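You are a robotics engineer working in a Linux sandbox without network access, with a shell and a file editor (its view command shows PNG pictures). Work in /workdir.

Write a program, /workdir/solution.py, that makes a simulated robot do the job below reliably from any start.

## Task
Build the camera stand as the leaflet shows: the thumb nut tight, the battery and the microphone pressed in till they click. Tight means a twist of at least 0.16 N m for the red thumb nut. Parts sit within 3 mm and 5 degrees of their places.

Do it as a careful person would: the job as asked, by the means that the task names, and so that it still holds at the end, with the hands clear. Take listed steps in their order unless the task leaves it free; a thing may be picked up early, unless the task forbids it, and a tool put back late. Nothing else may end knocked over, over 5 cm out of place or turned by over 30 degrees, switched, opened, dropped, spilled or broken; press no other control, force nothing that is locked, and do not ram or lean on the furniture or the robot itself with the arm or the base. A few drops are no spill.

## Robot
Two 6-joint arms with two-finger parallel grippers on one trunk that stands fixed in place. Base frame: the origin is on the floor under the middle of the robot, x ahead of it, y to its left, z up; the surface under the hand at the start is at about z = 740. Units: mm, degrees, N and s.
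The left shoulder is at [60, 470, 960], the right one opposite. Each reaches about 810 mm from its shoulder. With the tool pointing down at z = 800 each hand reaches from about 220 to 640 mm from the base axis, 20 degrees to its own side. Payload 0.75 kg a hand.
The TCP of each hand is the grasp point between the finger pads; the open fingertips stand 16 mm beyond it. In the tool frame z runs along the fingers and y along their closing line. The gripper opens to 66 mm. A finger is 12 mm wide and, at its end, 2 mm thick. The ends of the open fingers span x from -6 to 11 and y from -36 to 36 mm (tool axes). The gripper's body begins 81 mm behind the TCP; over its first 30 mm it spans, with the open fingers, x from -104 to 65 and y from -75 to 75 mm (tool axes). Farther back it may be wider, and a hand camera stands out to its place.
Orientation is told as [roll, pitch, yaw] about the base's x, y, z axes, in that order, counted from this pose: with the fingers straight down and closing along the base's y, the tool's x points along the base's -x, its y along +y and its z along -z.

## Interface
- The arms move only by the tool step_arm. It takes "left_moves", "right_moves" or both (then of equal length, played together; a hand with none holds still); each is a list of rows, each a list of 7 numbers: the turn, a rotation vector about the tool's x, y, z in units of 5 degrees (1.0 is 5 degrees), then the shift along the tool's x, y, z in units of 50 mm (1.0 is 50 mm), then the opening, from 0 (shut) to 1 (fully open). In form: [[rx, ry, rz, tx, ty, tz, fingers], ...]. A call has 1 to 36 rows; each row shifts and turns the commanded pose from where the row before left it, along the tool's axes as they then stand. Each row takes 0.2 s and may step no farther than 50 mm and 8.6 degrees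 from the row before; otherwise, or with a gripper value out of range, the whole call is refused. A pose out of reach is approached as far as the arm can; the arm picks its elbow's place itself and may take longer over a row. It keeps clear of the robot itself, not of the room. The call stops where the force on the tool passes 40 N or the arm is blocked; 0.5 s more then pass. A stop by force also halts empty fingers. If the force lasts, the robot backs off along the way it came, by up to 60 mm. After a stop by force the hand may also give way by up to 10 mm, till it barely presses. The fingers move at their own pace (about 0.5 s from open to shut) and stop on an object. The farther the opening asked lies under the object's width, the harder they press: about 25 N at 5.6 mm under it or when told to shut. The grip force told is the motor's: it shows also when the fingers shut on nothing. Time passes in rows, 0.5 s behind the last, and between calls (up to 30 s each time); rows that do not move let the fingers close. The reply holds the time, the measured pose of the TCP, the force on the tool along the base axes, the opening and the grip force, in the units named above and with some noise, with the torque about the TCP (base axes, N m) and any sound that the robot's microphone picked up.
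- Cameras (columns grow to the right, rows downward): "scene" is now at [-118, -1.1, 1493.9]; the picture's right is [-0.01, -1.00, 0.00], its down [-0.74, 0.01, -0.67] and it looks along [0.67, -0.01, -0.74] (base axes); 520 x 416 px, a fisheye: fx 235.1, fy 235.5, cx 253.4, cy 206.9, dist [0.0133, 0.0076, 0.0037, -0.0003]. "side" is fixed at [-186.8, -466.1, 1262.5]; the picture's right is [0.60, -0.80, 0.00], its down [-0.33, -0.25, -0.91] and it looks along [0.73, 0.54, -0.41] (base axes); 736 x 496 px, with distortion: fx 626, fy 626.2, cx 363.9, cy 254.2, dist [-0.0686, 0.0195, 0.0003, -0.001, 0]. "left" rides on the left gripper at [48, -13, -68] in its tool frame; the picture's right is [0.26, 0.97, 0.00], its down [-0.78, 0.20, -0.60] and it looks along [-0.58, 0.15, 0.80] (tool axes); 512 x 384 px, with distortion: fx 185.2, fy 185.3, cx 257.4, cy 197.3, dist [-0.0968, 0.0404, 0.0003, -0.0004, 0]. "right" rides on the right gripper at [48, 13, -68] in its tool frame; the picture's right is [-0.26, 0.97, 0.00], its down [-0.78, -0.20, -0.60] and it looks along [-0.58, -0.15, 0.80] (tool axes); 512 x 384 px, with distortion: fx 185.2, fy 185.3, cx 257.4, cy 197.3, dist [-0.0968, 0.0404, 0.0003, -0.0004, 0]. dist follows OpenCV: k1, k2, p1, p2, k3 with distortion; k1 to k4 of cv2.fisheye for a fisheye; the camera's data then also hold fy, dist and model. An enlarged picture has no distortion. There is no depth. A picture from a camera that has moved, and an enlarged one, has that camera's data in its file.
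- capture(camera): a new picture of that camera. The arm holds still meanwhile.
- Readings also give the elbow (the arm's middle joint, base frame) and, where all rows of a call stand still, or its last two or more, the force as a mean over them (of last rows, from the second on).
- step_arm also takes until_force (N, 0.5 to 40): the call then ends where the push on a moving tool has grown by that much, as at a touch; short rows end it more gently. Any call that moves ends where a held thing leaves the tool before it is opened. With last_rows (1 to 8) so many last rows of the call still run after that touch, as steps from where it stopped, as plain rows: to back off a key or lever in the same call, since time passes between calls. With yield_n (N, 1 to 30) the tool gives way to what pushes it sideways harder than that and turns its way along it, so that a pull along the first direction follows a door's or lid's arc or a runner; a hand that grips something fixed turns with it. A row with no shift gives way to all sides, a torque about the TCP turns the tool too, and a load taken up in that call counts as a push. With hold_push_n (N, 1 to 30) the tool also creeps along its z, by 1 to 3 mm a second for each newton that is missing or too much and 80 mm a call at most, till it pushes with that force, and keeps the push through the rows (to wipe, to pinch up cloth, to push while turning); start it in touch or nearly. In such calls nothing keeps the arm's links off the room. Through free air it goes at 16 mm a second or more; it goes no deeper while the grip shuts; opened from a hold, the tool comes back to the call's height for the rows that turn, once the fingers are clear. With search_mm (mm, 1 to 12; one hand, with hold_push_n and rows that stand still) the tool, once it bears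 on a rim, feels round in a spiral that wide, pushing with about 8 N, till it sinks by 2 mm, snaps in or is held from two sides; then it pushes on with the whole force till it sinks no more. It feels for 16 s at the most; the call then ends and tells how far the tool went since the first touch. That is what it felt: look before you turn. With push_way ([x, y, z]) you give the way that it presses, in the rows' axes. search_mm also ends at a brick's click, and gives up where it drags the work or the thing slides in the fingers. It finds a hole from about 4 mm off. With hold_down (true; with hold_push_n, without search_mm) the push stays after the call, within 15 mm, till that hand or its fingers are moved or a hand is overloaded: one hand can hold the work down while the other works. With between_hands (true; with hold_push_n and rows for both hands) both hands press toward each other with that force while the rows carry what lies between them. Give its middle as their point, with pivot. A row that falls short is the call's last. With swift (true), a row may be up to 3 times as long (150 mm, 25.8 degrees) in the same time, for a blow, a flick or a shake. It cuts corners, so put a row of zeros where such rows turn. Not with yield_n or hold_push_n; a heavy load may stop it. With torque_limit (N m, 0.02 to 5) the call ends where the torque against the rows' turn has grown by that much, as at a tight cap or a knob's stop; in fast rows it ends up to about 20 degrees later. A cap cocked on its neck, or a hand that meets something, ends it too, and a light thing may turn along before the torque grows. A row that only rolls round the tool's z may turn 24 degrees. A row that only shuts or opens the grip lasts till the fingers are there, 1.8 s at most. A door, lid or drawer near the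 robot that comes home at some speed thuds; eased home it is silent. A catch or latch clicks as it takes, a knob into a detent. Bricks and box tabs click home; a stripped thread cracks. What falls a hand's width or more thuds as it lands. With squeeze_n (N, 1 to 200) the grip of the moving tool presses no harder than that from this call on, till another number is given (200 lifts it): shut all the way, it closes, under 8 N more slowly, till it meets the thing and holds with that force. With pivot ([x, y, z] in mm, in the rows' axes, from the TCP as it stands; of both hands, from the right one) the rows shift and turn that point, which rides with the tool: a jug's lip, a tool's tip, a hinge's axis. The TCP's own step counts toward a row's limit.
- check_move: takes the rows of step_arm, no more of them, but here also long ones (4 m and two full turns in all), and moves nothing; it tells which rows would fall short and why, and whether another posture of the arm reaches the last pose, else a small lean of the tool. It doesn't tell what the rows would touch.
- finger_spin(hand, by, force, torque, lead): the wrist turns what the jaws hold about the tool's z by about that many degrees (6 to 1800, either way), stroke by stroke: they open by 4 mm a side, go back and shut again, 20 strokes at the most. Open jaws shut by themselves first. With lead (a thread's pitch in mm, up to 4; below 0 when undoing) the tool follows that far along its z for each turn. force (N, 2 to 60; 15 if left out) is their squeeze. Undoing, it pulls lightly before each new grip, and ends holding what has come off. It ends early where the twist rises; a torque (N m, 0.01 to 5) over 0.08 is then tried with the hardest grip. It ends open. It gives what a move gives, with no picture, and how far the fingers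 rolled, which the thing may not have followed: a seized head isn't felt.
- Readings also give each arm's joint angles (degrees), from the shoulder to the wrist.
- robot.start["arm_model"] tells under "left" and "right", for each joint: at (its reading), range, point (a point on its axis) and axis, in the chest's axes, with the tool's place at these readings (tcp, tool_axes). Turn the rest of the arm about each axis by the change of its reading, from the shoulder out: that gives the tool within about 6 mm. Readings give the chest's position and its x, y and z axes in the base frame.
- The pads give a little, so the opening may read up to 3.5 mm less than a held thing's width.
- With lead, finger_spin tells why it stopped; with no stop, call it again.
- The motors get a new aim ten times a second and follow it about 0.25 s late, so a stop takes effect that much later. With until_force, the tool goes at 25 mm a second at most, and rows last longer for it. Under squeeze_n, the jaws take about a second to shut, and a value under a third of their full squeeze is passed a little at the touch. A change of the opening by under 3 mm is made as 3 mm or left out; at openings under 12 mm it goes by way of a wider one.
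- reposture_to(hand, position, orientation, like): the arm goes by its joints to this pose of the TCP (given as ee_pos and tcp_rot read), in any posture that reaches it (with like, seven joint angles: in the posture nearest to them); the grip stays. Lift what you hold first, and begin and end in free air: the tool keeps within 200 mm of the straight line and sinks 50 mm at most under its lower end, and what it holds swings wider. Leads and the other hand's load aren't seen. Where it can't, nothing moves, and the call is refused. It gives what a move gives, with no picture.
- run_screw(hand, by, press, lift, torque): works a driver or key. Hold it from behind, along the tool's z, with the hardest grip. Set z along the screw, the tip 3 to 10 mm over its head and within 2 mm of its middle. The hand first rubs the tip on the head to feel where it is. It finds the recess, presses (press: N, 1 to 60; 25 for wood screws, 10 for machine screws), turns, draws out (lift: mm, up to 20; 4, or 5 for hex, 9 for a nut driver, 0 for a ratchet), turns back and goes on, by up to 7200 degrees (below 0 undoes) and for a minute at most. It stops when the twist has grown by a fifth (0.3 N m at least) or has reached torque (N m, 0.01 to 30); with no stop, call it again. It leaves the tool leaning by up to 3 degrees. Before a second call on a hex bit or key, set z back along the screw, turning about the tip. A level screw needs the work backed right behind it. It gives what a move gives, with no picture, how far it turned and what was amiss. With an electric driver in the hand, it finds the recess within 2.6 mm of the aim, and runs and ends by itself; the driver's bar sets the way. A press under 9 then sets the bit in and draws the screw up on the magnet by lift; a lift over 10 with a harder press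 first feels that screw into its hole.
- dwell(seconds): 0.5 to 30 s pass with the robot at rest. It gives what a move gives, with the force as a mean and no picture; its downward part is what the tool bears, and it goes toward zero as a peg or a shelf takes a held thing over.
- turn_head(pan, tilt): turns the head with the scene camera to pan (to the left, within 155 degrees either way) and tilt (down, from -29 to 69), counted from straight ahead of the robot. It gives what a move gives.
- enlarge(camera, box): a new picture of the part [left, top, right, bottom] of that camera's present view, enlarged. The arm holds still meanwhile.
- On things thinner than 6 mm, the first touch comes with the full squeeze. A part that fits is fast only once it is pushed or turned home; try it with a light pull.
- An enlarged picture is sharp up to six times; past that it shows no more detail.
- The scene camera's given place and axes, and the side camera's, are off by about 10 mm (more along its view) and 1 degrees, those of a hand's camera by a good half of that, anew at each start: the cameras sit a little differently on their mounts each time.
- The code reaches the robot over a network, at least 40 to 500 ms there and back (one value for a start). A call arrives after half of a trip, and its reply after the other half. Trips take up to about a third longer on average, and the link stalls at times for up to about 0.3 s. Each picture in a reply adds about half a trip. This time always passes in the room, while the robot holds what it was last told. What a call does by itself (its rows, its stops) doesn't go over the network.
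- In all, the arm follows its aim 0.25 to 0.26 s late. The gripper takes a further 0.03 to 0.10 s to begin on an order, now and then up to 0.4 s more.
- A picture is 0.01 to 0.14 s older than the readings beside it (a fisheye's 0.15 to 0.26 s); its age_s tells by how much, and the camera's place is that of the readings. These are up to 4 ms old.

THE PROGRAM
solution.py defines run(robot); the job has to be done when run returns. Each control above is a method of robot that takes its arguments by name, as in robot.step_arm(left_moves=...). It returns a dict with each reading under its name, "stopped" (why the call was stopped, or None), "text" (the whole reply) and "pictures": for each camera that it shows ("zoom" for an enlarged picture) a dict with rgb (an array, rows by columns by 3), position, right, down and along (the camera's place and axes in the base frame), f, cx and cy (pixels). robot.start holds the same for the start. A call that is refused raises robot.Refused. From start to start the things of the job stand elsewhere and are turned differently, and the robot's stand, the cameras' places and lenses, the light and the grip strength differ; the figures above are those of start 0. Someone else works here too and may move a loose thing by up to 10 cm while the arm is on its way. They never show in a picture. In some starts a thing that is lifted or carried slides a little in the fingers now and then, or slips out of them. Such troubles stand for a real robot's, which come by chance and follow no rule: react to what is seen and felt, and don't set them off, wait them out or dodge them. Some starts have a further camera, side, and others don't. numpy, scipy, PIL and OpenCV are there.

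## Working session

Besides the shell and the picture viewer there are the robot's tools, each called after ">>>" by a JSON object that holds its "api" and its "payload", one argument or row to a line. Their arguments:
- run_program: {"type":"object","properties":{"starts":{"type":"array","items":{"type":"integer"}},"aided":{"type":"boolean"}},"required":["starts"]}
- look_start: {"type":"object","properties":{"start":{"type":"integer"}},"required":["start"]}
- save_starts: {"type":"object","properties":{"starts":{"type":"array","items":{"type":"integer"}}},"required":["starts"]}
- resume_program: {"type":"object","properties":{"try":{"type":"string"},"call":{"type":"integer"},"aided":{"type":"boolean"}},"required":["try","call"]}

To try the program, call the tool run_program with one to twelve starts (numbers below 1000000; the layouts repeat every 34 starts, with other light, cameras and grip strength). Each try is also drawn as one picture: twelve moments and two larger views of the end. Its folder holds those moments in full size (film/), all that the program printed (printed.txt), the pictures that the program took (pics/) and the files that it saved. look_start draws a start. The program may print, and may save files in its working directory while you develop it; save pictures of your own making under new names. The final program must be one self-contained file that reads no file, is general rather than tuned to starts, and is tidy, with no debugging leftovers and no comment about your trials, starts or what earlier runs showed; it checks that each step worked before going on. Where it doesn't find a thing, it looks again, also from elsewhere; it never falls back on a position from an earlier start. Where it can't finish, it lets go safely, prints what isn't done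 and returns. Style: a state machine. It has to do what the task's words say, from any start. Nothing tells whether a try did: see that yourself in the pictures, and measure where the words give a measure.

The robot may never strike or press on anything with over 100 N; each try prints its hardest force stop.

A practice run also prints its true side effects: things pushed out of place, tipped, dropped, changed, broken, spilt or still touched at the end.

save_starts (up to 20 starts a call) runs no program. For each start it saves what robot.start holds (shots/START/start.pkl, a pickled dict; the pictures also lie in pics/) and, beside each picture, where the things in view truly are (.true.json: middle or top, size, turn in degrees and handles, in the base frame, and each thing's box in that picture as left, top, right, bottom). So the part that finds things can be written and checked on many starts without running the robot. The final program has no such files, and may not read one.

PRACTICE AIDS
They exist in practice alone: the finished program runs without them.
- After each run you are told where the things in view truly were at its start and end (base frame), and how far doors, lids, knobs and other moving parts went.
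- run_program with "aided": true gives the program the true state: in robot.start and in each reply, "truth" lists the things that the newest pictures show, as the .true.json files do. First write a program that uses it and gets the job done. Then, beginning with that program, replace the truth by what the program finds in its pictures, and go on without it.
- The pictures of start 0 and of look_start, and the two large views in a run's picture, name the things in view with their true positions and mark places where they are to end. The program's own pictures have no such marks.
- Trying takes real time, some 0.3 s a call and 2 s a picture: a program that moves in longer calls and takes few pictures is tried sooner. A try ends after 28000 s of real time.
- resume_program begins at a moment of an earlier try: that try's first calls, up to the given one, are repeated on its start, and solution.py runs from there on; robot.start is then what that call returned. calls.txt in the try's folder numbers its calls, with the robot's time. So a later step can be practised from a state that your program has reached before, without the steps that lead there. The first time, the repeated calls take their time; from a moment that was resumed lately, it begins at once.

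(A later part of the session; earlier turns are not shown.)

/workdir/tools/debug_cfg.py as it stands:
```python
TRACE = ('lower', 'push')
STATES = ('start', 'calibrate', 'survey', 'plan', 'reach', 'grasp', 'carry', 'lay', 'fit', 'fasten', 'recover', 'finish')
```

View /tmp/a.png

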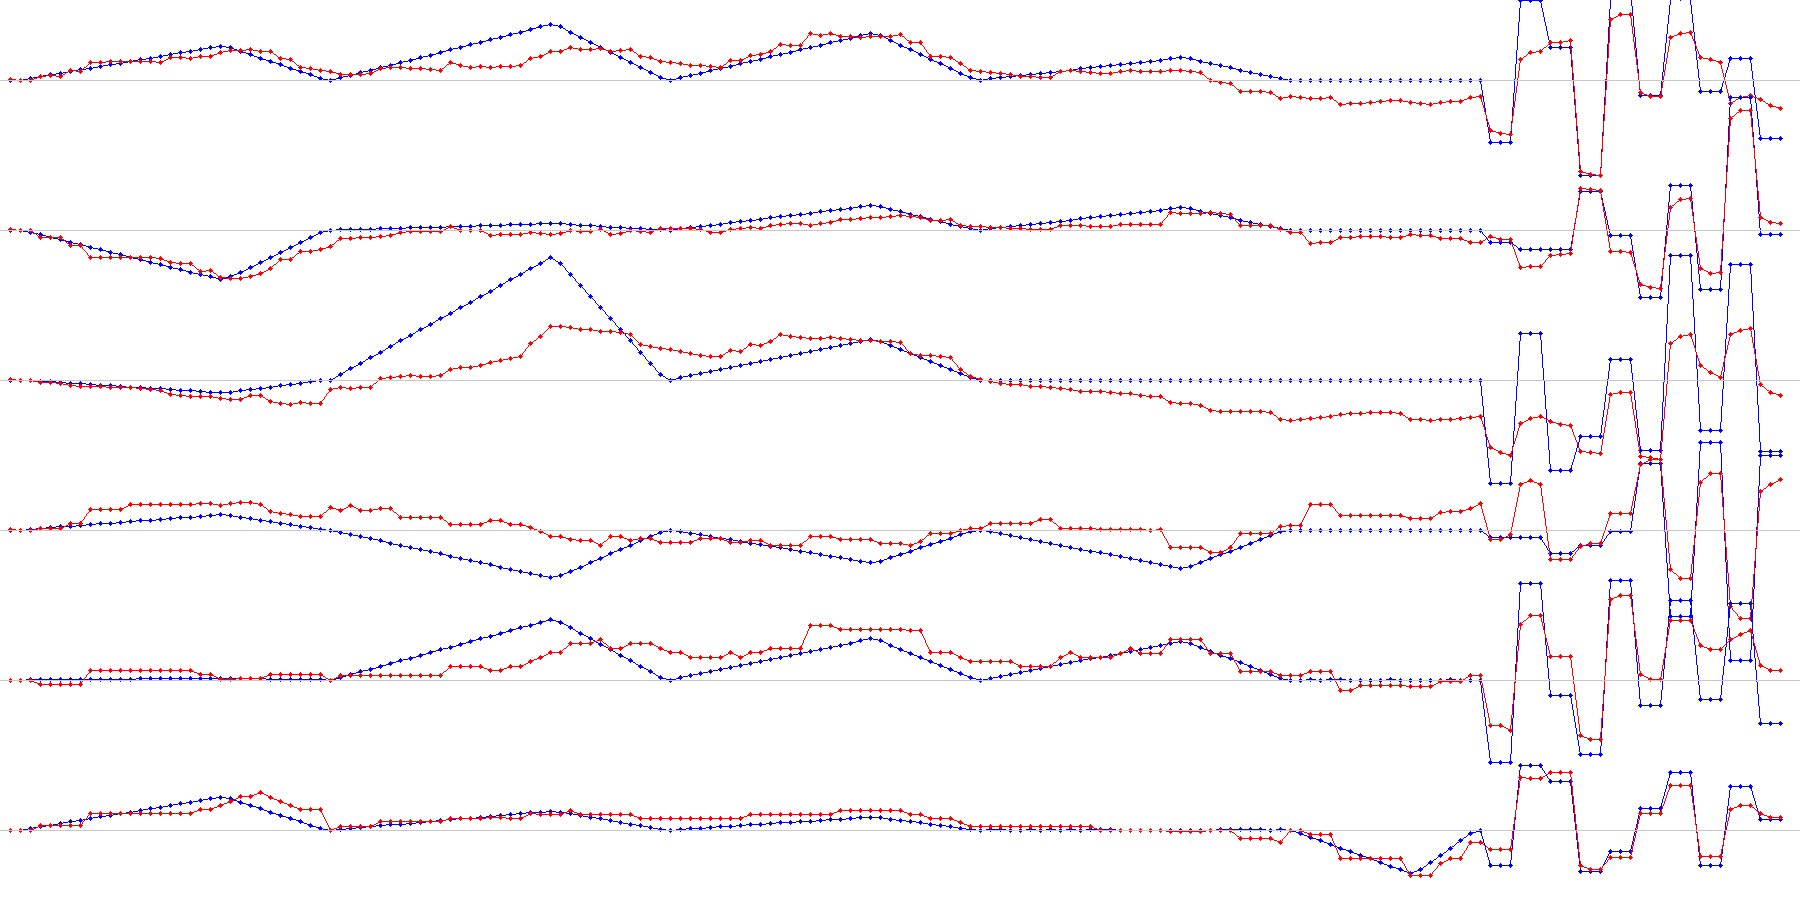

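```bash
cd /workdir && ls && wc -l src/*.py tools/*.py && cat build.sh && ls runs exp
```

```text
build.sh
exp
pics
runs
shots
solution.py
src
start0
tools
    15 src/00_head.py
   119 src/10_geom.py
   123 src/20_mesh.py
   158 src/30_parts.py
   321 src/40_vision.py
   157 src/50_find.py
   287 src/60_arm.py
   243 src/70_plan.py
   315 src/80_job.py
    41 tools/ba.py
   107 tools/debug.py
     2 tools/debug_cfg.py
    23 tools/dev.py
    14 tools/gm.py
     9 tools/gm2.py
    52 tools/pm.py
    11 tools/sheet.py
    14 tools/truth.py
  2011 total
#!/bin/bash
# usage: build.sh            -> final;   build.sh dev [STOP_AT] [MAX_TRIES] -> with the development wrapper
cd /workdir
cat src/*.py > solution.py
if [ "$1" = dev ]; then
cat >> solution.py <<X
STOP_AT = "$2"; MAX_TRIES = ${3:-99}
$(cat tools/debug_cfg.py)
X
cat tools/debug.py >> solution.py
fi
python3 -c "exec(open('solution.py').read())" && rm -f log.txt && wc -l solution.py
exp:
an4.py
an4b.py
an5.py
an5b.py
an6.py
an6b.py
ba1.pkl
base.py
cam.py
e1.py
e2.py
e3.py
e4.py
e5.py
e6.py
e7.py
e8.py
e9.py
tcase.py
tfind.py

runs:
003_start0
004_start0
005_start0
006_start3
007_start0
007_start4
008_start0
009_start1
009_start7
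010_start0
010_start1
010_start10
010_start11
010_start2
010_start3
010_start4
010_start5
010_start6
010_start7
010_start8
010_start9
011_start0
012_start12
012_start13
012_start14
012_start16
012_start17
012_start18
012_start20
012_start22
012_start23
012_start24
012_start26
012_start27
013_start0
014_start0
015_start0
```

```bash
cd /workdir && cat src/00_head.py src/10_geom.py src/20_mesh.py src/30_parts.py
```

```text
"""Builds the camera stand of the leaflet with two arms.

The parts are known as simple meshes. They are found and followed by fitting those meshes to the
pictures; the fixed board is the reference that calibrates the cameras and the soft arms. A state
machine takes each part through look, pick, (re-lay), fit and check, in the leaflet's order.
Units: mm, degrees, N. Poses are 4 x 4 matrices.
"""
import copy
import functools
import itertools

import cv2
import numpy as np
from scipy.spatial.transform import Rotation

# ---------------------------------------------------------------- geometry

UP = np.array([0.0, 0.0, 1.0])


def unit(v):
    v = np.asarray(v, float)
    return v / np.maximum(np.linalg.norm(v, axis=-1, keepdims=True), 1e-12)


def skew(v):
    return np.array([[0, -v[2], v[1]], [v[2], 0, -v[0]], [-v[1], v[0], 0.0]])


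def exp_rot(w):
    """Rotation matrix of a rotation vector in degrees."""
    angle = np.radians(np.linalg.norm(w))
    K = skew(unit(w))
    return np.eye(3) + np.sin(angle) * K + (1 - np.cos(angle)) * K @ K


def log_rot(R):
    return Rotation.from_matrix(R).as_rotvec(degrees=True)


def axis_rot(axis, degrees):
    """Rotations about x, y or z (axis 0, 1, 2); degrees may be an array."""
    a = np.radians(np.asarray(degrees, float))
    i, j = (axis + 1) % 3, (axis + 2) % 3
    R = np.zeros(a.shape + (3, 3))
    R[..., axis, axis] = 1
    R[..., i, i] = R[..., j, j] = np.cos(a)
    R[..., j, i] = np.sin(a)
    R[..., i, j] = -np.sin(a)
    return R


def rot_x(a):
    return axis_rot(0, a)


def rot_y(a):
    return axis_rot(1, a)


def rot_z(a):
    return axis_rot(2, a)


def rot_between(a, b):
    """The shortest rotation that takes direction a to direction b."""
    axis = np.cross(unit(a), unit(b))
    if np.linalg.norm(axis) < 1e-9:
        axis = np.cross(unit(a), np.eye(3)[1 if abs(unit(a)[1]) < 0.9 else 0])
    return exp_rot(unit(axis) * angle_between(a, b))


def angle_between(a, b):
    return float(np.degrees(np.arccos(np.clip(unit(a) @ unit(b), -1, 1))))


def frame(R=np.eye(3), p=(0, 0, 0)):
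    R, p = np.asarray(R, float), np.asarray(p, float)
    T = np.zeros(np.broadcast_shapes(R.shape[:-2], p.shape[:-1]) + (4, 4))
    T[..., :3, :3], T[..., :3, 3], T[..., 3, 3] = R, p, 1
    return T


def shift(x=0.0, y=0.0, z=0.0):
    return frame(p=(x, y, z))


def inv(T):
    R = np.swapaxes(T[..., :3, :3], -1, -2)
    return frame(R, -(R @ T[..., :3, 3:])[..., 0])


def apply(T, points):
    return np.asarray(points, float) @ T[:3, :3].T + T[:3, 3]


def twist(x, centre):
    """The motion that shifts by x[:3] and turns by x[3:] about centre."""
    R = exp_rot(x[3:])
    return frame(R, centre + x[:3] - R @ centre)


def twist_between(A, B, centre):
    """The twist about centre that takes pose A to pose B."""
    D = B @ inv(A)
    return np.r_[apply(D, centre) - centre, log_rot(D[:3, :3])]


def gap(A, B):
    """Distance and angle between two poses."""
    x = twist_between(A, B, A[:3, 3])
    return float(np.linalg.norm(x[:3])), float(np.linalg.norm(x[3:]))


def blend(A, B, t):
    return twist(t * twist_between(A, B, A[:3, 3]), A[:3, 3]) @ A


def spread(mm, degrees):
    """Covariance of a twist with these standard deviations."""
    return np.diag(np.r_[np.broadcast_to(mm, 3), np.broadcast_to(degrees, 3)].astype(float) ** 2)


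def carried(covariance, T, centre):
    """A covariance given in the axes of frame T and about its origin, as one about centre in the world."""
    R = T[:3, :3]
    A = np.block([[R, np.radians(skew(T[:3, 3] - centre)) @ R], [np.zeros((3, 3)), R]])
    return A @ covariance @ A.T


def cube(middle, half):
    return middle + np.array(list(itertools.product((-1, 1), repeat=3))) * half


# ---------------------------------------------------------------- meshes

def rect(half_x, half_y, z, x=0.0, y=0.0):
    return np.array([[x + i * half_x, y + j * half_y, z] for i, j in ((1, 1), (-1, 1), (-1, -1), (1, -1))], float)


def octagon(half_x, half_y, cut, z):
    """A rectangle with its corners cut off."""
    quarter = np.array([[half_x, half_y - cut, z], [half_x - cut, half_y, z]], float)
    half = np.r_[quarter, quarter[::-1] * [-1, 1, 1]]
    return np.r_[half, half * [-1, -1, 1]]


def circle(radius, z, x=0.0, y=0.0, n=32):
    a = np.arange(n) * 2 * np.pi / n
    return np.c_[x + radius * np.cos(a), y + radius * np.sin(a), np.full(n, float(z))]


class Mesh:
    """Quads with a colour each, and the edges between them."""

    def __init__(self):
        self.quads, self.normals, self.colours = np.zeros((0, 4, 3)), np.zeros((0, 3)), np.zeros(0, int)
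        self.ends, self.sides, self.sharp = np.zeros((0, 2, 3)), np.zeros((0, 2), int), np.zeros(0, bool)

    def loft(self, colour, *rings, hollow=False, edges=True):
        """Adds a solid through these outlines: up its outside, and down the inside if it is hollow."""
        rings = list(rings)
        if hollow:
            rings.append(rings[0])
        else:
            rings = [rings[0] * 0 + rings[0].mean(0)] + rings + [rings[-1] * 0 + rings[-1].mean(0)]
        R = np.array(rings)
        S = np.roll(R, -1, 1)
        quads = np.stack([R[:-1], S[:-1], S[1:], R[1:]], 2)
        normals = unit(np.cross(quads[:, :, 2] - quads[:, :, 0], quads[:, :, 3] - quads[:, :, 1]))
        index = len(self.quads) + np.arange(quads[..., 0, 0].size).reshape(quads.shape[:2])
        self.quads = np.concatenate([self.quads, quads.reshape(-1, 4, 3)])
        self.normals = np.concatenate([self.normals, normals.reshape(-1, 3)])
        self.colours = np.r_[self.colours, np.full(index.size, colour)]
        if edges:
            ends = np.concatenate([quads[:, :, [0, 1]], quads[:, :, [0, 3]]]).reshape(-1, 2, 3)
            beside = np.concatenate([np.roll(index, 1, 0), np.roll(index, 1, 1)])
            sides = np.c_[np.tile(index.ravel(), 2), beside.ravel()]
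            bend = np.sum(self.normals[sides[:, 0]] * self.normals[sides[:, 1]], 1)
            keep = (np.linalg.norm(ends[:, 1] - ends[:, 0], axis=1) > 1e-6) & (bend < 0.99999)
            self.ends = np.concatenate([self.ends, ends[keep]])
            self.sides = np.concatenate([self.sides, sides[keep]])
            self.sharp = np.r_[self.sharp, bend[keep] < 0.94]
        return self

    def box(self, colour, x0, x1, y0, y1, z0, z1, **options):
        half, middle = (abs(x1 - x0) / 2, abs(y1 - y0) / 2), ((x0 + x1) / 2, (y0 + y1) / 2)
        return self.loft(colour, rect(*half, z0, *middle), rect(*half, z1, *middle), **options)

    def lathe(self, colour, *profile, x=0.0, y=0.0, n=32, **options):
        return self.loft(colour, *[circle(r, z, x, y, n) for r, z in profile], **options)

    def stack(self, colour, *profile, x=0.0, y=0.0, **options):
        return self.loft(colour, *[rect(a, b, z, x, y) for a, b, z in profile], **options)

    def block(self, colour, half_x, half_y, z0, z1, bevel):
        """Adds a box with all its edges bevelled."""
        end, side = (half_x - bevel, half_y - bevel, 0.01), (half_x, half_y, bevel)
        return self.loft(colour, octagon(*end, z0), octagon(*side, z0 + bevel), octagon(*side, z1 - bevel),
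                         octagon(*end, z1))

    def decal(self, colour, outline):
        """Adds a flat print; its outline is an edge wherever it faces the camera."""
        first = len(self.quads)
        following = np.roll(outline, -1, 0)
        middle = outline * 0 + outline.mean(0)
        self.quads = np.concatenate([self.quads, np.stack([outline, following, middle, middle], 1)])
        self.normals = np.concatenate([self.normals, unit(np.cross(outline - middle, following - middle))])
        self.colours = np.r_[self.colours, np.full(len(outline), colour)]
        self.ends = np.concatenate([self.ends, np.stack([outline, following], 1)])
        self.sides = np.concatenate([self.sides, np.repeat(first + np.arange(len(outline)), 2).reshape(-1, 2)])
        self.sharp = np.r_[self.sharp, np.ones(len(outline), bool)]
        return self

    def surface(self, spacing):
        """Points spread over the surface, and the quad that each lies on."""
        q = self.quads
        area = np.linalg.norm(np.cross(q[:, 2] - q[:, 0], q[:, 3] - q[:, 1]), axis=1) / 2
        count = int(area.sum() / spacing ** 2) + 1
        k = np.arange(count) + 0.5
        which = np.searchsorted(np.cumsum(area), k * area.sum() / count)
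        q = q[which]
        w0, w1 = np.linalg.norm(q[:, 1] - q[:, 0], axis=1), np.linalg.norm(q[:, 2] - q[:, 3], axis=1)
        u, t = (k * 0.7548777 % 1)[:, None], k * 0.5698403 % 1
        v = (t * (w0 + w1) / (w0 + np.sqrt(w0 ** 2 + t * (w1 ** 2 - w0 ** 2)) + 1e-9))[:, None]
        return (q[:, 0] * (1 - u) + q[:, 1] * u) * (1 - v) + (q[:, 3] * (1 - u) + q[:, 2] * u) * v, which


def cast(rays, solids):
    """Depth (in ray lengths) at which rays from the origin first meet the (mesh, pose) pairs,
    with the number of that pair and of its quad."""
    rays = np.asarray(rays, np.float32)
    depth = np.full(len(rays), np.inf, np.float32)
    owner, face = np.full(len(rays), -1), np.zeros(len(rays), int)
    for number, (mesh, T) in enumerate(solids):
        quads, normals = apply(T, mesh.quads), mesh.normals @ T[:3, :3].T
        offset = np.sum(quads[:, 0] * normals, 1)
        front = np.flatnonzero(offset < -1e-6)
        if not len(front):
            continue
        middle = (quads.max((0, 1)) + quads.min((0, 1))) / 2
        radius = np.linalg.norm(quads - middle, axis=2).max()
        near = np.flatnonzero(np.linalg.norm(np.cross(unit(rays), middle), axis=1) < radius)
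        quads = quads[front]
        walls = np.cross(np.roll(quads, -1, 1), quads).astype(np.float32)
        inside = np.ones((len(near), len(front)), bool)
        for k in range(4):
            inside &= rays[near] @ walls[:, k].T >= -1e-4
        i, j = np.nonzero(inside)
        i, j = near[i], front[j]
        d = offset[j] / np.minimum(np.sum(rays[i] * normals[j], 1), -1e-9)
        order = np.argsort(-d)
        order = order[d[order] < depth[i[order]]]
        depth[i[order]], owner[i[order]], face[i[order]] = d[order], number, j[order]
    return depth, owner, face


# ---------------------------------------------------------------- the kit
# The world frame is the board's: its origin lies on the table under the board's middle, x points
# away from the robot and y to its left.

WOOD, GREEN, BLACK, WHITE, RED, ORANGE, BLUE, STEEL, GLASS, NAVY = range(10)
MAT, FOOT = 9.0, 19.0
SOCKET, TRAY, GRID = (-5.0, 44.8), (-5.0, 106.9), (-5.0, -63.6)
COLUMN_HOLDER = (75.0, 362.0)
CRADLE, PIN = 110.2, -62.1
# Flat tops of the board and of what is fixed on it: x, y, half sizes, height.
TERRACES = [(0, 0, 150, 395, MAT), (-5, 2.5, 68, 127.5, FOOT), (*SOCKET, 19, 19, 53), (*TRAY, 32, 17, 29),
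            (-79.6, -206.3, 18, 24, 24.5), (85.3, -345.7, 14, 14, 27), (*COLUMN_HOLDER, 20, 20, 39)]


def ground(points, margin=0.0, terraces=TERRACES):
    """Height of the table or the board under these points."""
    height = np.zeros(np.shape(points)[:-1])
    for x, y, half_x, half_y, top in terraces:
        over = (np.abs(points[..., 0] - x) < half_x + margin) & (np.abs(points[..., 1] - y) < half_y + margin)
        height[over] = top
    return height


def floor(points):
    """The same without the small things that stand on the board."""
    return ground(points, terraces=TERRACES[:2])


def board_mesh():
    mesh = Mesh().box(WOOD, -150, 150, -395, 395, 0, 7.2).decal(GREEN, rect(144, 389.2, MAT - 0.3))
    mesh.stack(BLACK, (68, 127.5, MAT), (68, 127.5, FOOT - 1), (67, 126.5, FOOT), x=-5, y=2.5)
    mesh.decal(WHITE, rect(55.7, 55.7, FOOT + 0.1, *GRID)).decal(RED, circle(6.5, FOOT + 0.2, *GRID, n=16))
    mesh.stack(BLACK, (18.9, 18.9, FOOT), (18.9, 18.9, 53), (11.7, 11.7, 53), (10.3, 10.3, 51.6), (10.3, 10.3, FOOT),
               x=SOCKET[0], y=SOCKET[1], hollow=True)
    mesh.stack(BLACK, (32.1, 16.9, FOOT), (32.1, 16.9, 28.8), (29.6, 14.6, 28.8), (28.3, 13.3, 27.5),
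               (28.3, 13.3, FOOT), x=TRAY[0], y=TRAY[1], hollow=True)
    for x, y, half_x, half_y, top in TERRACES[4:]:
        mesh.stack(WOOD, (half_x, half_y, MAT), (half_x, half_y, top), x=x, y=y)
    return mesh.decal(WOOD, circle(13.9, TERRACES[4][4] + 0.1, *TERRACES[4][:2]))


def column_mesh():
    mesh = Mesh().stack(STEEL, (10, 10, 0), (10, 10, 140))
    mesh.stack(STEEL, (7.05, 7.05, 140), (7.05, 7.05, 160.4), (5.5, 5.5, 162))
    return mesh.lathe(STEEL, (4, 162), (4, 173), (3, 174), n=16)


def arm_mesh():
    mesh = Mesh().box(BLACK, -77.8, -14.9, -10.8, 10.8, 0, 7.2).box(BLACK, 14.9, CRADLE - 33.9, -10.8, 10.8, 0, 7.2)
    mesh.stack(BLACK, (14.9, 14.9, 0), (14.9, 14.9, 22), (7.3, 7.3, 22), (7.3, 7.3, 0), hollow=True)
    mesh.lathe(STEEL, (4.05, 7.2), (4.05, 33.2), (2.7, 37), x=PIN, n=16)
    mesh.stack(BLACK, (33.9, 24.9, 0), (33.9, 24.9, 17.2), (32, 23, 17.2), (30.5, 21.5, 15.7), (30.5, 21.5, 0),
               x=CRADLE, hollow=True)
    a = np.radians(np.arange(0, 360, 15))
    hole = np.c_[np.cos(a), np.sin(a), 0 * a]
    rim = hole / np.maximum(np.abs(hole[:, :1]) / 30.5, np.abs(hole[:, 1:2]) / 21.5) + [CRADLE, 0, 0]
    hole = 14.8 * hole + [CRADLE, 0, 0]
    mesh.loft(BLACK, rim, rim + 6.9 * UP, hole + 6.9 * UP, hole, hollow=True, edges=False)
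    mesh.lathe(BLACK, (14.81, 0), (14.81, 6.9), (14.8, 6.9), (14.8, 0), x=CRADLE, n=24, hollow=True)
    for turn, inner in ((0, 33.9), (90, 24.9), (180, None), (270, 24.9)):
        T = frame(rot_z(turn), (CRADLE, 0, 0))
        if inner:
            mesh.loft(BLACK, *[apply(T, rect((69 - inner) / 2, 5.8, z, (69 + inner) / 2)) for z in (0, 7)])
        mesh.loft(BLACK, *[apply(T, rect(half, 5.8, z, 69 - half)) for half, z in ((2.2, 7), (2.2, 13.8), (1, 16))])
    return mesh


def camera_mesh():
    mesh = Mesh().block(BLUE, 30, 21, 13, 43, 1.5).lathe(BLACK, (10.5, 0), (12, 1.5), (12, 13))
    mesh.decal(GLASS, rect(10, 14.9, 43.1, 17.1)).decal(GLASS, rect(10, 14.9, 43.1, -17.1))
    return mesh.decal(STEEL, circle(4.1, 43.1, n=16)).decal(BLACK, circle(2.4, 43.2, n=16))


def microphone_mesh():
    mesh = Mesh().lathe(WOOD, (0.8, 0), (1.7, 1.5), (1.7, 14), n=12).lathe(STEEL, (8, 14), (8, 34), n=24)
    return mesh.lathe(BLACK, (8.7, 34), (12, 37.3), (12, 54), (8.3, 60), n=24)


def tube_mesh(colour, *profile, n=32):
    return Mesh().lathe(colour, *profile, hollow=True, n=n)


class Part:
    """A part of the kit, and what is known of it at present.

    anchor: the middle of its main patch of colour. order: how many turns about its z leave it the same.
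    ups: its directions that can point up when it lies about; the steady ones come first.
    pinches: (point, closing axis, width) for the fingertips. seat: its pose on the part named base.
    travel: how far it moves from the first touch to its seat. fastening: what is done to it there.
    """

    def __init__(self, name, mesh, colour, anchor, order, ups, steady, pinches, base, seat, travel, fastening=None):
        self.name, self.mesh, self.colour, self.anchor = name, mesh, colour, np.array(anchor, float)
        self.order, self.ups, self.steady, self.pinches = order, unit(ups), steady, pinches
        self.base, self.seat, self.travel, self.fastening = base, seat, travel, fastening
        self.corners = np.unique(mesh.quads.reshape(-1, 3).round(2), axis=0)
        self.skin = mesh.surface(3.0)[0]
        self.dabs, faces = mesh.surface(3.0 * np.sqrt(len(self.skin) / 150))
        self.dab_colours = mesh.colours[faces]
        self.radius = np.linalg.norm(self.corners - self.anchor, axis=1).max()
        self.twins = frame(rot_z(np.arange(order) * 360 / order))
        self.rise = 45.0 if travel < 34 else 60.0
        self.pose = None
        self.seated = self.fastened = False

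    @property
    def round(self):
        return self.order > 4

    def middle(self, pose=None):
        return apply(self.pose if pose is None else pose, self.anchor)

    def lying(self, up, yaw, x, y):
        """Its pose when it lies with its anchor over x, y."""
        R = rot_z(yaw) @ rot_between(up, UP)
        height = floor(np.array([x, y])) - ((self.corners - self.anchor) @ R[2]).min()
        return frame(R, (x, y, height)) @ shift(*-self.anchor)

    def yaws(self, up, step):
        """The turns about the vertical that give different looks."""
        if up[2] > 0.999:
            return [0.0] if self.round else np.arange(0, 360 / self.order, step)
        return np.arange(0, 360, step)

    def nearest_twin(self, pose, like):
        """Of the poses that look the same as pose, the one nearest to like."""
        M = pose[:3, :3].T @ like[:3, :3]
        turn = np.degrees(np.arctan2(M[1, 0] - M[0, 1], M[0, 0] + M[1, 1]))
        if not self.round:
            turn = np.round(turn * self.order / 360) * 360 / self.order
        return pose @ frame(rot_z(turn))


def make_kit():
    """The parts in the leaflet's order."""
    X, Y, Z = np.eye(3)
    return [
        Part("battery", Mesh().block(ORANGE, 28, 13, 0, 26, 1.3), ORANGE, (0, 0, 13), 2, [Z, Y, X, -Z], 2,
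             [((0, 0, 21), Y, 26), ((0, 0, 21), X, 56), ((0, 0, 13), X, 56), ((0, 0, 13), Z, 26)],
             None, shift(*TRAY, FOOT), 10, "click"),
        Part("column", column_mesh(), STEEL, (0, 0, 80), 4, [Z, X], 2,
             [((0, 0, 85), Y, 20), ((0, 0, 120), Y, 20)], None, shift(*SOCKET, FOOT), 34),
        Part("arm", arm_mesh(), BLACK, (CRADLE, 0, 9), 1, [Z], 1,
             [((0, 0, 13), Y, 30), ((0, 0, 18), X, 30)], "column", frame(rot_z(-90), (0, 0, 140)), 34),
        Part("thumb nut", tube_mesh(RED, (15, 0), (15, 14.5), (4.4, 14.5), (4.4, 0)), RED, (0, 0, 7), 24, [Z, X], 1,
             [((0, 0, 11), Y, 30)], "column", shift(0, 0, 162), 12, "thread"),
        Part("counterweight", tube_mesh(STEEL, (19, 0), (19, 24), (5.5, 24), (4.3, 22.8), (4.3, 0)), STEEL,
             (0, 0, 12), 24, [Z, X], 1, [((0, 0, 14), Y, 38)], "arm", shift(PIN, 0, 7.2), 30),
        Part("ring light", tube_mesh(STEEL, (64, 0), (64, 17), (63, 18), (46.6, 18), (45.6, 17), (45.6, 0), n=64),
             STEEL, (0, 0, 14), 36, [Z], 1, [((0, 54.8, 13), Y, 18.4)], "arm", shift(CRADLE, 0, 7), 9),
        Part("camera", camera_mesh(), BLUE, (0, 0, 28), 2, [Z, Y, X, -Z, (0, 0.81, 0.59), (0.58, 0, 0.81)], 3,
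             [((0, 0, 34), Y, 42), ((0, 0, 34), X, 60), ((0, 0, 28), X, 60)],
             "arm", shift(CRADLE, 0, -6.1), 13),
        Part("microphone", microphone_mesh(), BLACK, (0, 0, 46), 24, [X, (0.95, 0, -0.3), (0.75, 0, 0.66), Z], 1,
             [((0, 0, 44), Y, 24)], "camera", shift(0, 0, 29), 14, "click"),
    ]
```

```bash
cd /workdir && cat src/60_arm.py
```

```text
# ---------------------------------------------------------------- the arms
# Joints: waist, shoulder, elbow, forearm roll, wrist pitch, wrist roll.

UPPER_ARM, FOREARM, HAND = 305.85, 300.0, 199.72
TOOL_AXES = np.array([[0, 0, 1.0], [0, 1, 0], [-1, 0, 0]])
JOINT_RANGE = np.array([[-60, -90, 30, -150, 14, -168], [130, 64, 160, 150, 118, 168]], float)
STIFFNESS = np.array([43, 265, 227, 20, 37, 10.4])
# How far a joint trails its aim: by friction, by friction per metre of lever, and by sag per metre of lever.
DRAG = np.array([0.15, 0.02, 0.02, 0.16, 0.23, 0.14])
LOAD_DRAG = np.array([0, 1.67, 1.17, 0, 0, 0])
SAG = np.array([0, 2.97, 1.81, 7.2, 0, 0])
FULL_OPENING = 66.0


class Setback(Exception):
    """A step did not work out; the job goes on from a fresh look at the table."""


class Linkage:
    """The nominal geometry of one arm, in the base frame."""

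    def __init__(self, side):
        self.signs = np.array([side, 1, 1, side, 1, side])
        self.shoulder = np.array([60.0, -470.0 * side, 960.0])

    def links(self, q):
        """Elbow, wrist and tool pose."""
        q = np.asarray(q, float) * self.signs
        waist = rot_z(q[..., 0])
        elbow = self.shoulder + UPPER_ARM * (waist @ rot_y(q[..., 1] - 78.77))[..., 0]
        forearm = waist @ rot_y(q[..., 1] + q[..., 2] - 90)
        wrist = elbow + FOREARM * forearm[..., 0]
        R = forearm @ rot_x(q[..., 3]) @ rot_y(q[..., 4]) @ rot_x(q[..., 5]) @ TOOL_AXES
        return elbow, wrist, frame(R, wrist + HAND * R[..., 2])

    def forward(self, q):
        return self.links(q)[2]

    def inverse(self, T):
        """Joints for a tool pose, elbow up; the arm is nearly straight where the pose is too far off."""
        x, y, z = np.moveaxis(T[..., :3, 3] - HAND * T[..., :3, 2] - self.shoulder, -1, 0)
        out = np.hypot(x, y)
        bend = np.arccos(np.clip((out ** 2 + z ** 2 - UPPER_ARM ** 2 - FOREARM ** 2) / (2 * UPPER_ARM * FOREARM),
                                 -1, 0.997))
        rise = np.arctan2(z, out) + np.arctan2(FOREARM * np.sin(bend), UPPER_ARM + FOREARM * np.cos(bend))
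        waist, bend, rise = np.degrees([np.arctan2(y, x), bend, rise])
        M = np.swapaxes(rot_z(waist) @ rot_y(bend - rise), -1, -2) @ T[..., :3, :3] @ TOOL_AXES.T
        wrist = np.degrees([np.arctan2(M[..., 1, 0], -M[..., 2, 0]), np.arccos(np.clip(M[..., 0, 0], -1, 1)),
                            np.arctan2(M[..., 0, 1], M[..., 0, 2])])
        return np.stack([waist, 78.77 - rise, bend + 11.23, *wrist], -1) * self.signs

    def rates(self, q, point):
        """Metres that a point of the tool moves, along x, y and z, per radian of each joint."""
        T = self.forward(np.asarray(q)[..., None, :] + 0.01 * np.r_[np.zeros((1, 6)), np.eye(6)])
        places = T[..., :3, :3] @ np.asarray(point, float) + T[..., :3, 3]
        return (places[..., 1:, :] - places[..., :1, :]) / np.radians(10)

    def levers(self, q):
        """The levers with which the hand's weight acts on the joints."""
        return self.rates(q, (0, 0, -130))[..., 2]


class Calibration:
    """A Kalman estimate of where the tool truly is in the world, given the joint readings.

    Its errors: joint offsets, joint sag, a twist of the arm's foot, and a rest that holds only nearby.
    """
    NEARBY = np.array([1.5, 1.5, 1.5, 0.5, 0.5, 0.5])

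    def __init__(self, linkage):
        self.linkage, self.base = linkage, np.eye(4)
        self.errors = np.zeros(24)
        self.doubt = np.diag(np.r_[1, 1, 1.2, 2.5, 2, 1.5, 0, 1, 1, 4, 4, 0, 9, 9, 9, 0.8, 0.8, 0.8, self.NEARBY] ** 2)

    def bias(self, q, errors):
        return errors[:6] + errors[6:12] * self.linkage.levers(q)

    def ends(self, errors):
        return self.base @ twist(errors[12:18], self.linkage.shoulder), twist(errors[18:], np.zeros(3))

    def pose(self, q, errors=None):
        errors = self.errors if errors is None else errors
        foot, tip = self.ends(errors)
        return foot @ self.linkage.forward(q + self.bias(q, errors)) @ tip

    def joints(self, T, exact=True):
        foot, tip = self.ends(self.errors)
        true = self.linkage.inverse(inv(foot) @ T @ inv(tip))
        q = true - self.errors[:6]
        for _ in range(2 * exact):
            q = true - self.bias(q, self.errors)
        return q

    def forecast(self, q, centre):
        """How the tool's twist about centre depends on the errors, and its covariance."""
        T = self.pose(q)
        H = np.array([twist_between(T, self.pose(q, self.errors + 0.01 * e), centre) for e in np.eye(24)]).T * 100
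        return H, H @ self.doubt @ H.T + spread(0.1, 0.03)

    def learn(self, H, before, x, after):
        """Takes in a fit that found the twist x and narrowed its covariance from before to after."""
        gain = self.doubt @ H.T @ np.linalg.inv(before)
        self.errors = self.errors + gain @ x
        self.doubt = self.doubt - gain @ (before - after) @ gain.T

    def moved(self, degrees):
        keep = np.r_[np.ones(18), np.full(6, np.exp(-degrees / 60))]
        self.errors = self.errors * keep
        self.doubt = self.doubt * np.outer(keep, keep)
        self.doubt[18:, 18:] += np.diag(self.NEARBY ** 2 * (1 - keep[-1] ** 2) + self.NEARBY ** 2 * 0.01)


class Arm:
    """Moves one soft arm to poses in the world, leading its joints by their friction and sag."""

    def __init__(self, rig, name):
        self.rig, self.name, self.side = rig, name, -1 if name == "left" else 1
        self.linkage = Linkage(self.side)
        self.calibration = Calibration(self.linkage)
        self.q, self.trim = None, np.zeros((2, 6))
        self.read(rig.robot.start)
        self.aim, self.aim_known, self.opening = self.told, False, FULL_OPENING
        self.camera = inv(self.told) @ camera_pose(rig.robot.start["pictures"][name])
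        self.mount_error = np.eye(4)
        self.parked = False

    def read(self, reply):
        R = Rotation.from_euler("xyz", reply[self.name + "_tcp_rot"], degrees=True).as_matrix()
        self.told = frame(R @ np.diag([-1.0, 1, -1]), reply[self.name + "_ee_pos"])
        self.width, self.force = reply[self.name + "_width"], np.array(reply[self.name + "_force"])
        self.torque = np.array(reply[self.name + "_torque"])
        before, self.q = self.q, self.linkage.inverse(self.told)
        travel = 0.0 if before is None else np.abs(self.q - before).max()
        if travel > 0.2:
            self.calibration.moved(travel)
            self.trim *= np.exp(-travel / 150)

    @property
    def pose(self):
        return self.calibration.pose(self.q)

    def joints(self, T):
        return self.calibration.joints(T)

    def lead(self, q, way=0.0):
        """How far the aim must be from the joints for them to move this way (-1 to 1; 0 is at ease)."""
        levers = self.linkage.levers(q)
        trim = (self.trim[0] * (1 - way) + self.trim[1] * (1 + way)) / 2
        return SAG * levers + way * (DRAG + LOAD_DRAG * np.abs(levers)) + trim

    def strain(self, force, point):
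        """How far the joints give when a point of the tool presses with this force."""
        return np.degrees(self.linkage.rates(self.q, point) @ force / STIFFNESS)

    def command(self, aims, **options):
        """Sends the aim through these joint positions."""
        rows = []
        for T in self.linkage.forward(np.atleast_2d(aims)):
            start = self.aim
            distance, angle = gap(start, T)
            count = int(max(distance / 48, angle / 8.3)) + 1
            for k in range(count):
                following = blend(start, T, (k + 1) / count)
                D, self.aim = inv(self.aim) @ following, following
                rows.append([float(a) for a in (*log_rot(D[:3, :3]) / 5, *D[:3, 3] / 50, self.opening / FULL_OPENING)])
        self.parked = False
        for k in range(0, len(rows), 36):
            reply = self.rig.call("step_arm", **{self.name + "_moves": rows[k:k + 36]}, **options)
            if reply["stopped"]:
                self.lose_aim()
                raise Setback(f"the {self.name} arm was stopped: {reply['stopped']}")

    def lose_aim(self):
        self.aim, self.aim_known = self.linkage.forward(self.q + self.lead(self.q)), False

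    def regain_aim(self):
        """Makes the commanded pose known again; needs free air."""
        if not self.aim_known:
            angles = Rotation.from_matrix(self.aim[:3, :3] @ np.diag([-1.0, 1, -1])).as_euler("xyz", degrees=True)
            self.rig.call("reposture_to", hand=self.name, position=self.aim[:3, 3].tolist(),
                          orientation=angles.tolist(), like=np.insert(self.q, 2, 0).tolist())
            self.aim_known = True

    def follow(self, path, speed=25.0):
        """Moves along joint positions, gently at both ends, by at most about speed mm a row."""
        path = np.vstack([self.q, path])
        poses = self.linkage.forward(path)
        steps = np.maximum(np.linalg.norm(np.diff(poses[:, :3, 3], axis=0), axis=1), 4 * np.abs(np.diff(path, axis=0)).max(1))
        along = np.r_[0, np.cumsum(steps + 1e-6)]
        t = np.linspace(0, 1, int(1.5 * along[-1] / speed) + 3)
        path = np.array([np.interp(along[-1] * t * t * (3 - 2 * t), along, joint) for joint in path.T]).T
        way, ways = np.zeros(6), []
        for change in np.diff(path, axis=0):
            way = np.clip(way + change / 0.05, -1, 1)
            ways.append(way)
        self.command(path[1:] + self.lead(path[1:], np.array(ways)))

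    def line(self, goal, speed=12.0):
        """Moves the tool straight to a pose."""
        start = self.pose
        distance, angle = gap(start, goal)
        count = int(max(distance / 8, angle / 3)) + 1
        path = self.joints(np.array([blend(start, goal, (k + 1) / count) for k in range(count)]))
        if np.abs(np.diff(np.vstack([self.q, path]), axis=0)).max() > 45 or path[:, 1].max() > 69:
            raise Setback(f"the {self.name} arm cannot go straight on")
        self.follow(path, speed)

    def way_to(self, q, least):
        """The way that each joint has to turn, or 0 where it is less than least mm off."""
        reach = np.maximum(np.linalg.norm(self.linkage.rates(q, (0, 0, 0)), axis=1), 0.06) * np.radians(1000)
        return np.sign(q - self.q) * (np.abs(q - self.q) * reach > least)

    def settle(self, goal, within=0.5):
        """Nudges the joints till the tool stands at a nearby pose, and leaves them at ease."""
        q = self.joints(goal)
        for _ in range(7):
            way = self.way_to(q, within / 2)
            distance, angle = gap(self.pose, goal)
            if max(distance, angle) < within or not way.any():
                break
            self.command([np.where(way != 0, q, self.q) + self.lead(q, way)] * 2)
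            self.trim = np.clip(self.trim + 0.7 * (q - self.q) * [way < 0, way > 0], -1.2, 1.2)
        self.ease()

    def ease(self):
        self.command(self.q + self.lead(self.q))

    def move(self, goal, within=0.5, speed=12.0):
        self.line(goal, speed)
        self.settle(goal, within)

    def grip(self, opening, **options):
        self.opening = float(np.clip(opening, 0, FULL_OPENING))
        self.command([self.q + self.lead(self.q)] * 3, **options)


class Rig:
    """The robot: passes the readings of each call on to the arms, and takes the pictures."""

    def __init__(self, robot):
        self.robot, self.reply = robot, robot.start
        self.arms = [Arm(self, "left"), Arm(self, "right")]
        self.base, self.scene = np.eye(4), None

    def call(self, control, **arguments):
        try:
            self.reply = getattr(self.robot, control)(**arguments)
        except self.robot.Refused as refusal:
            raise Setback(f"{control} was refused: {refusal}") from refusal
        for arm in self.arms:
            arm.read(self.reply)
        return self.reply

    def face_table(self):
        self.call("turn_head", pan=0, tilt=45)
        self.scene = self.robot.capture(camera="scene")["pictures"]["scene"]

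    def enlarged(self, camera, uv=None):
        """An undistorted picture of what lies at these pixels, or of all that the camera sees."""
        size = np.array(self.robot.start["pictures"][camera]["rgb"].shape[1::-1])
        low, high = np.zeros(2), size
        if uv is not None:
            shape = size / size[0] if camera != "scene" else np.ones(2)
            half = shape * np.clip((np.ptp(uv, axis=0) / shape).max(), size[0] / 6, size[1]) / 2
            middle = np.clip((uv.min(0) + uv.max(0)) / 2, half, size - half)
            low, high = middle - half, middle + half
        return self.robot.enlarge(camera=camera, box=[int(a) for a in (*low, *high)])["pictures"]["zoom"]

    def scene_view(self, points):
        """The head camera's view of these points of the world."""
        local = apply(inv(self.base @ camera_pose(self.scene)), points)
        off_axis = np.arctan2(np.linalg.norm(local[:, :2], axis=1), local[:, 2])
        uv = unit(local[:, :2]) * off_axis[:, None] * self.scene["f"] + [self.scene["cx"], self.scene["cy"]]
        picture = self.enlarged("scene", uv)
        return View(picture, self.base @ camera_pose(picture), ("scene",))

    def hand_view(self, arm, points=None):
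        """A hand camera's view of these points of the tool's frame; its pose is in that frame, too."""
        uv = None
        if points is not None:
            lens = self.robot.start["pictures"][arm.name]
            local = apply(inv(arm.mount_error @ arm.camera), points)
            uv = local[:, :2] / np.maximum(local[:, 2:], 20) * lens["f"] + [lens["cx"], lens["cy"]]
        picture = self.enlarged(arm.name, uv)
        return View(picture, arm.mount_error @ inv(arm.told) @ camera_pose(picture), ("hand",))
```

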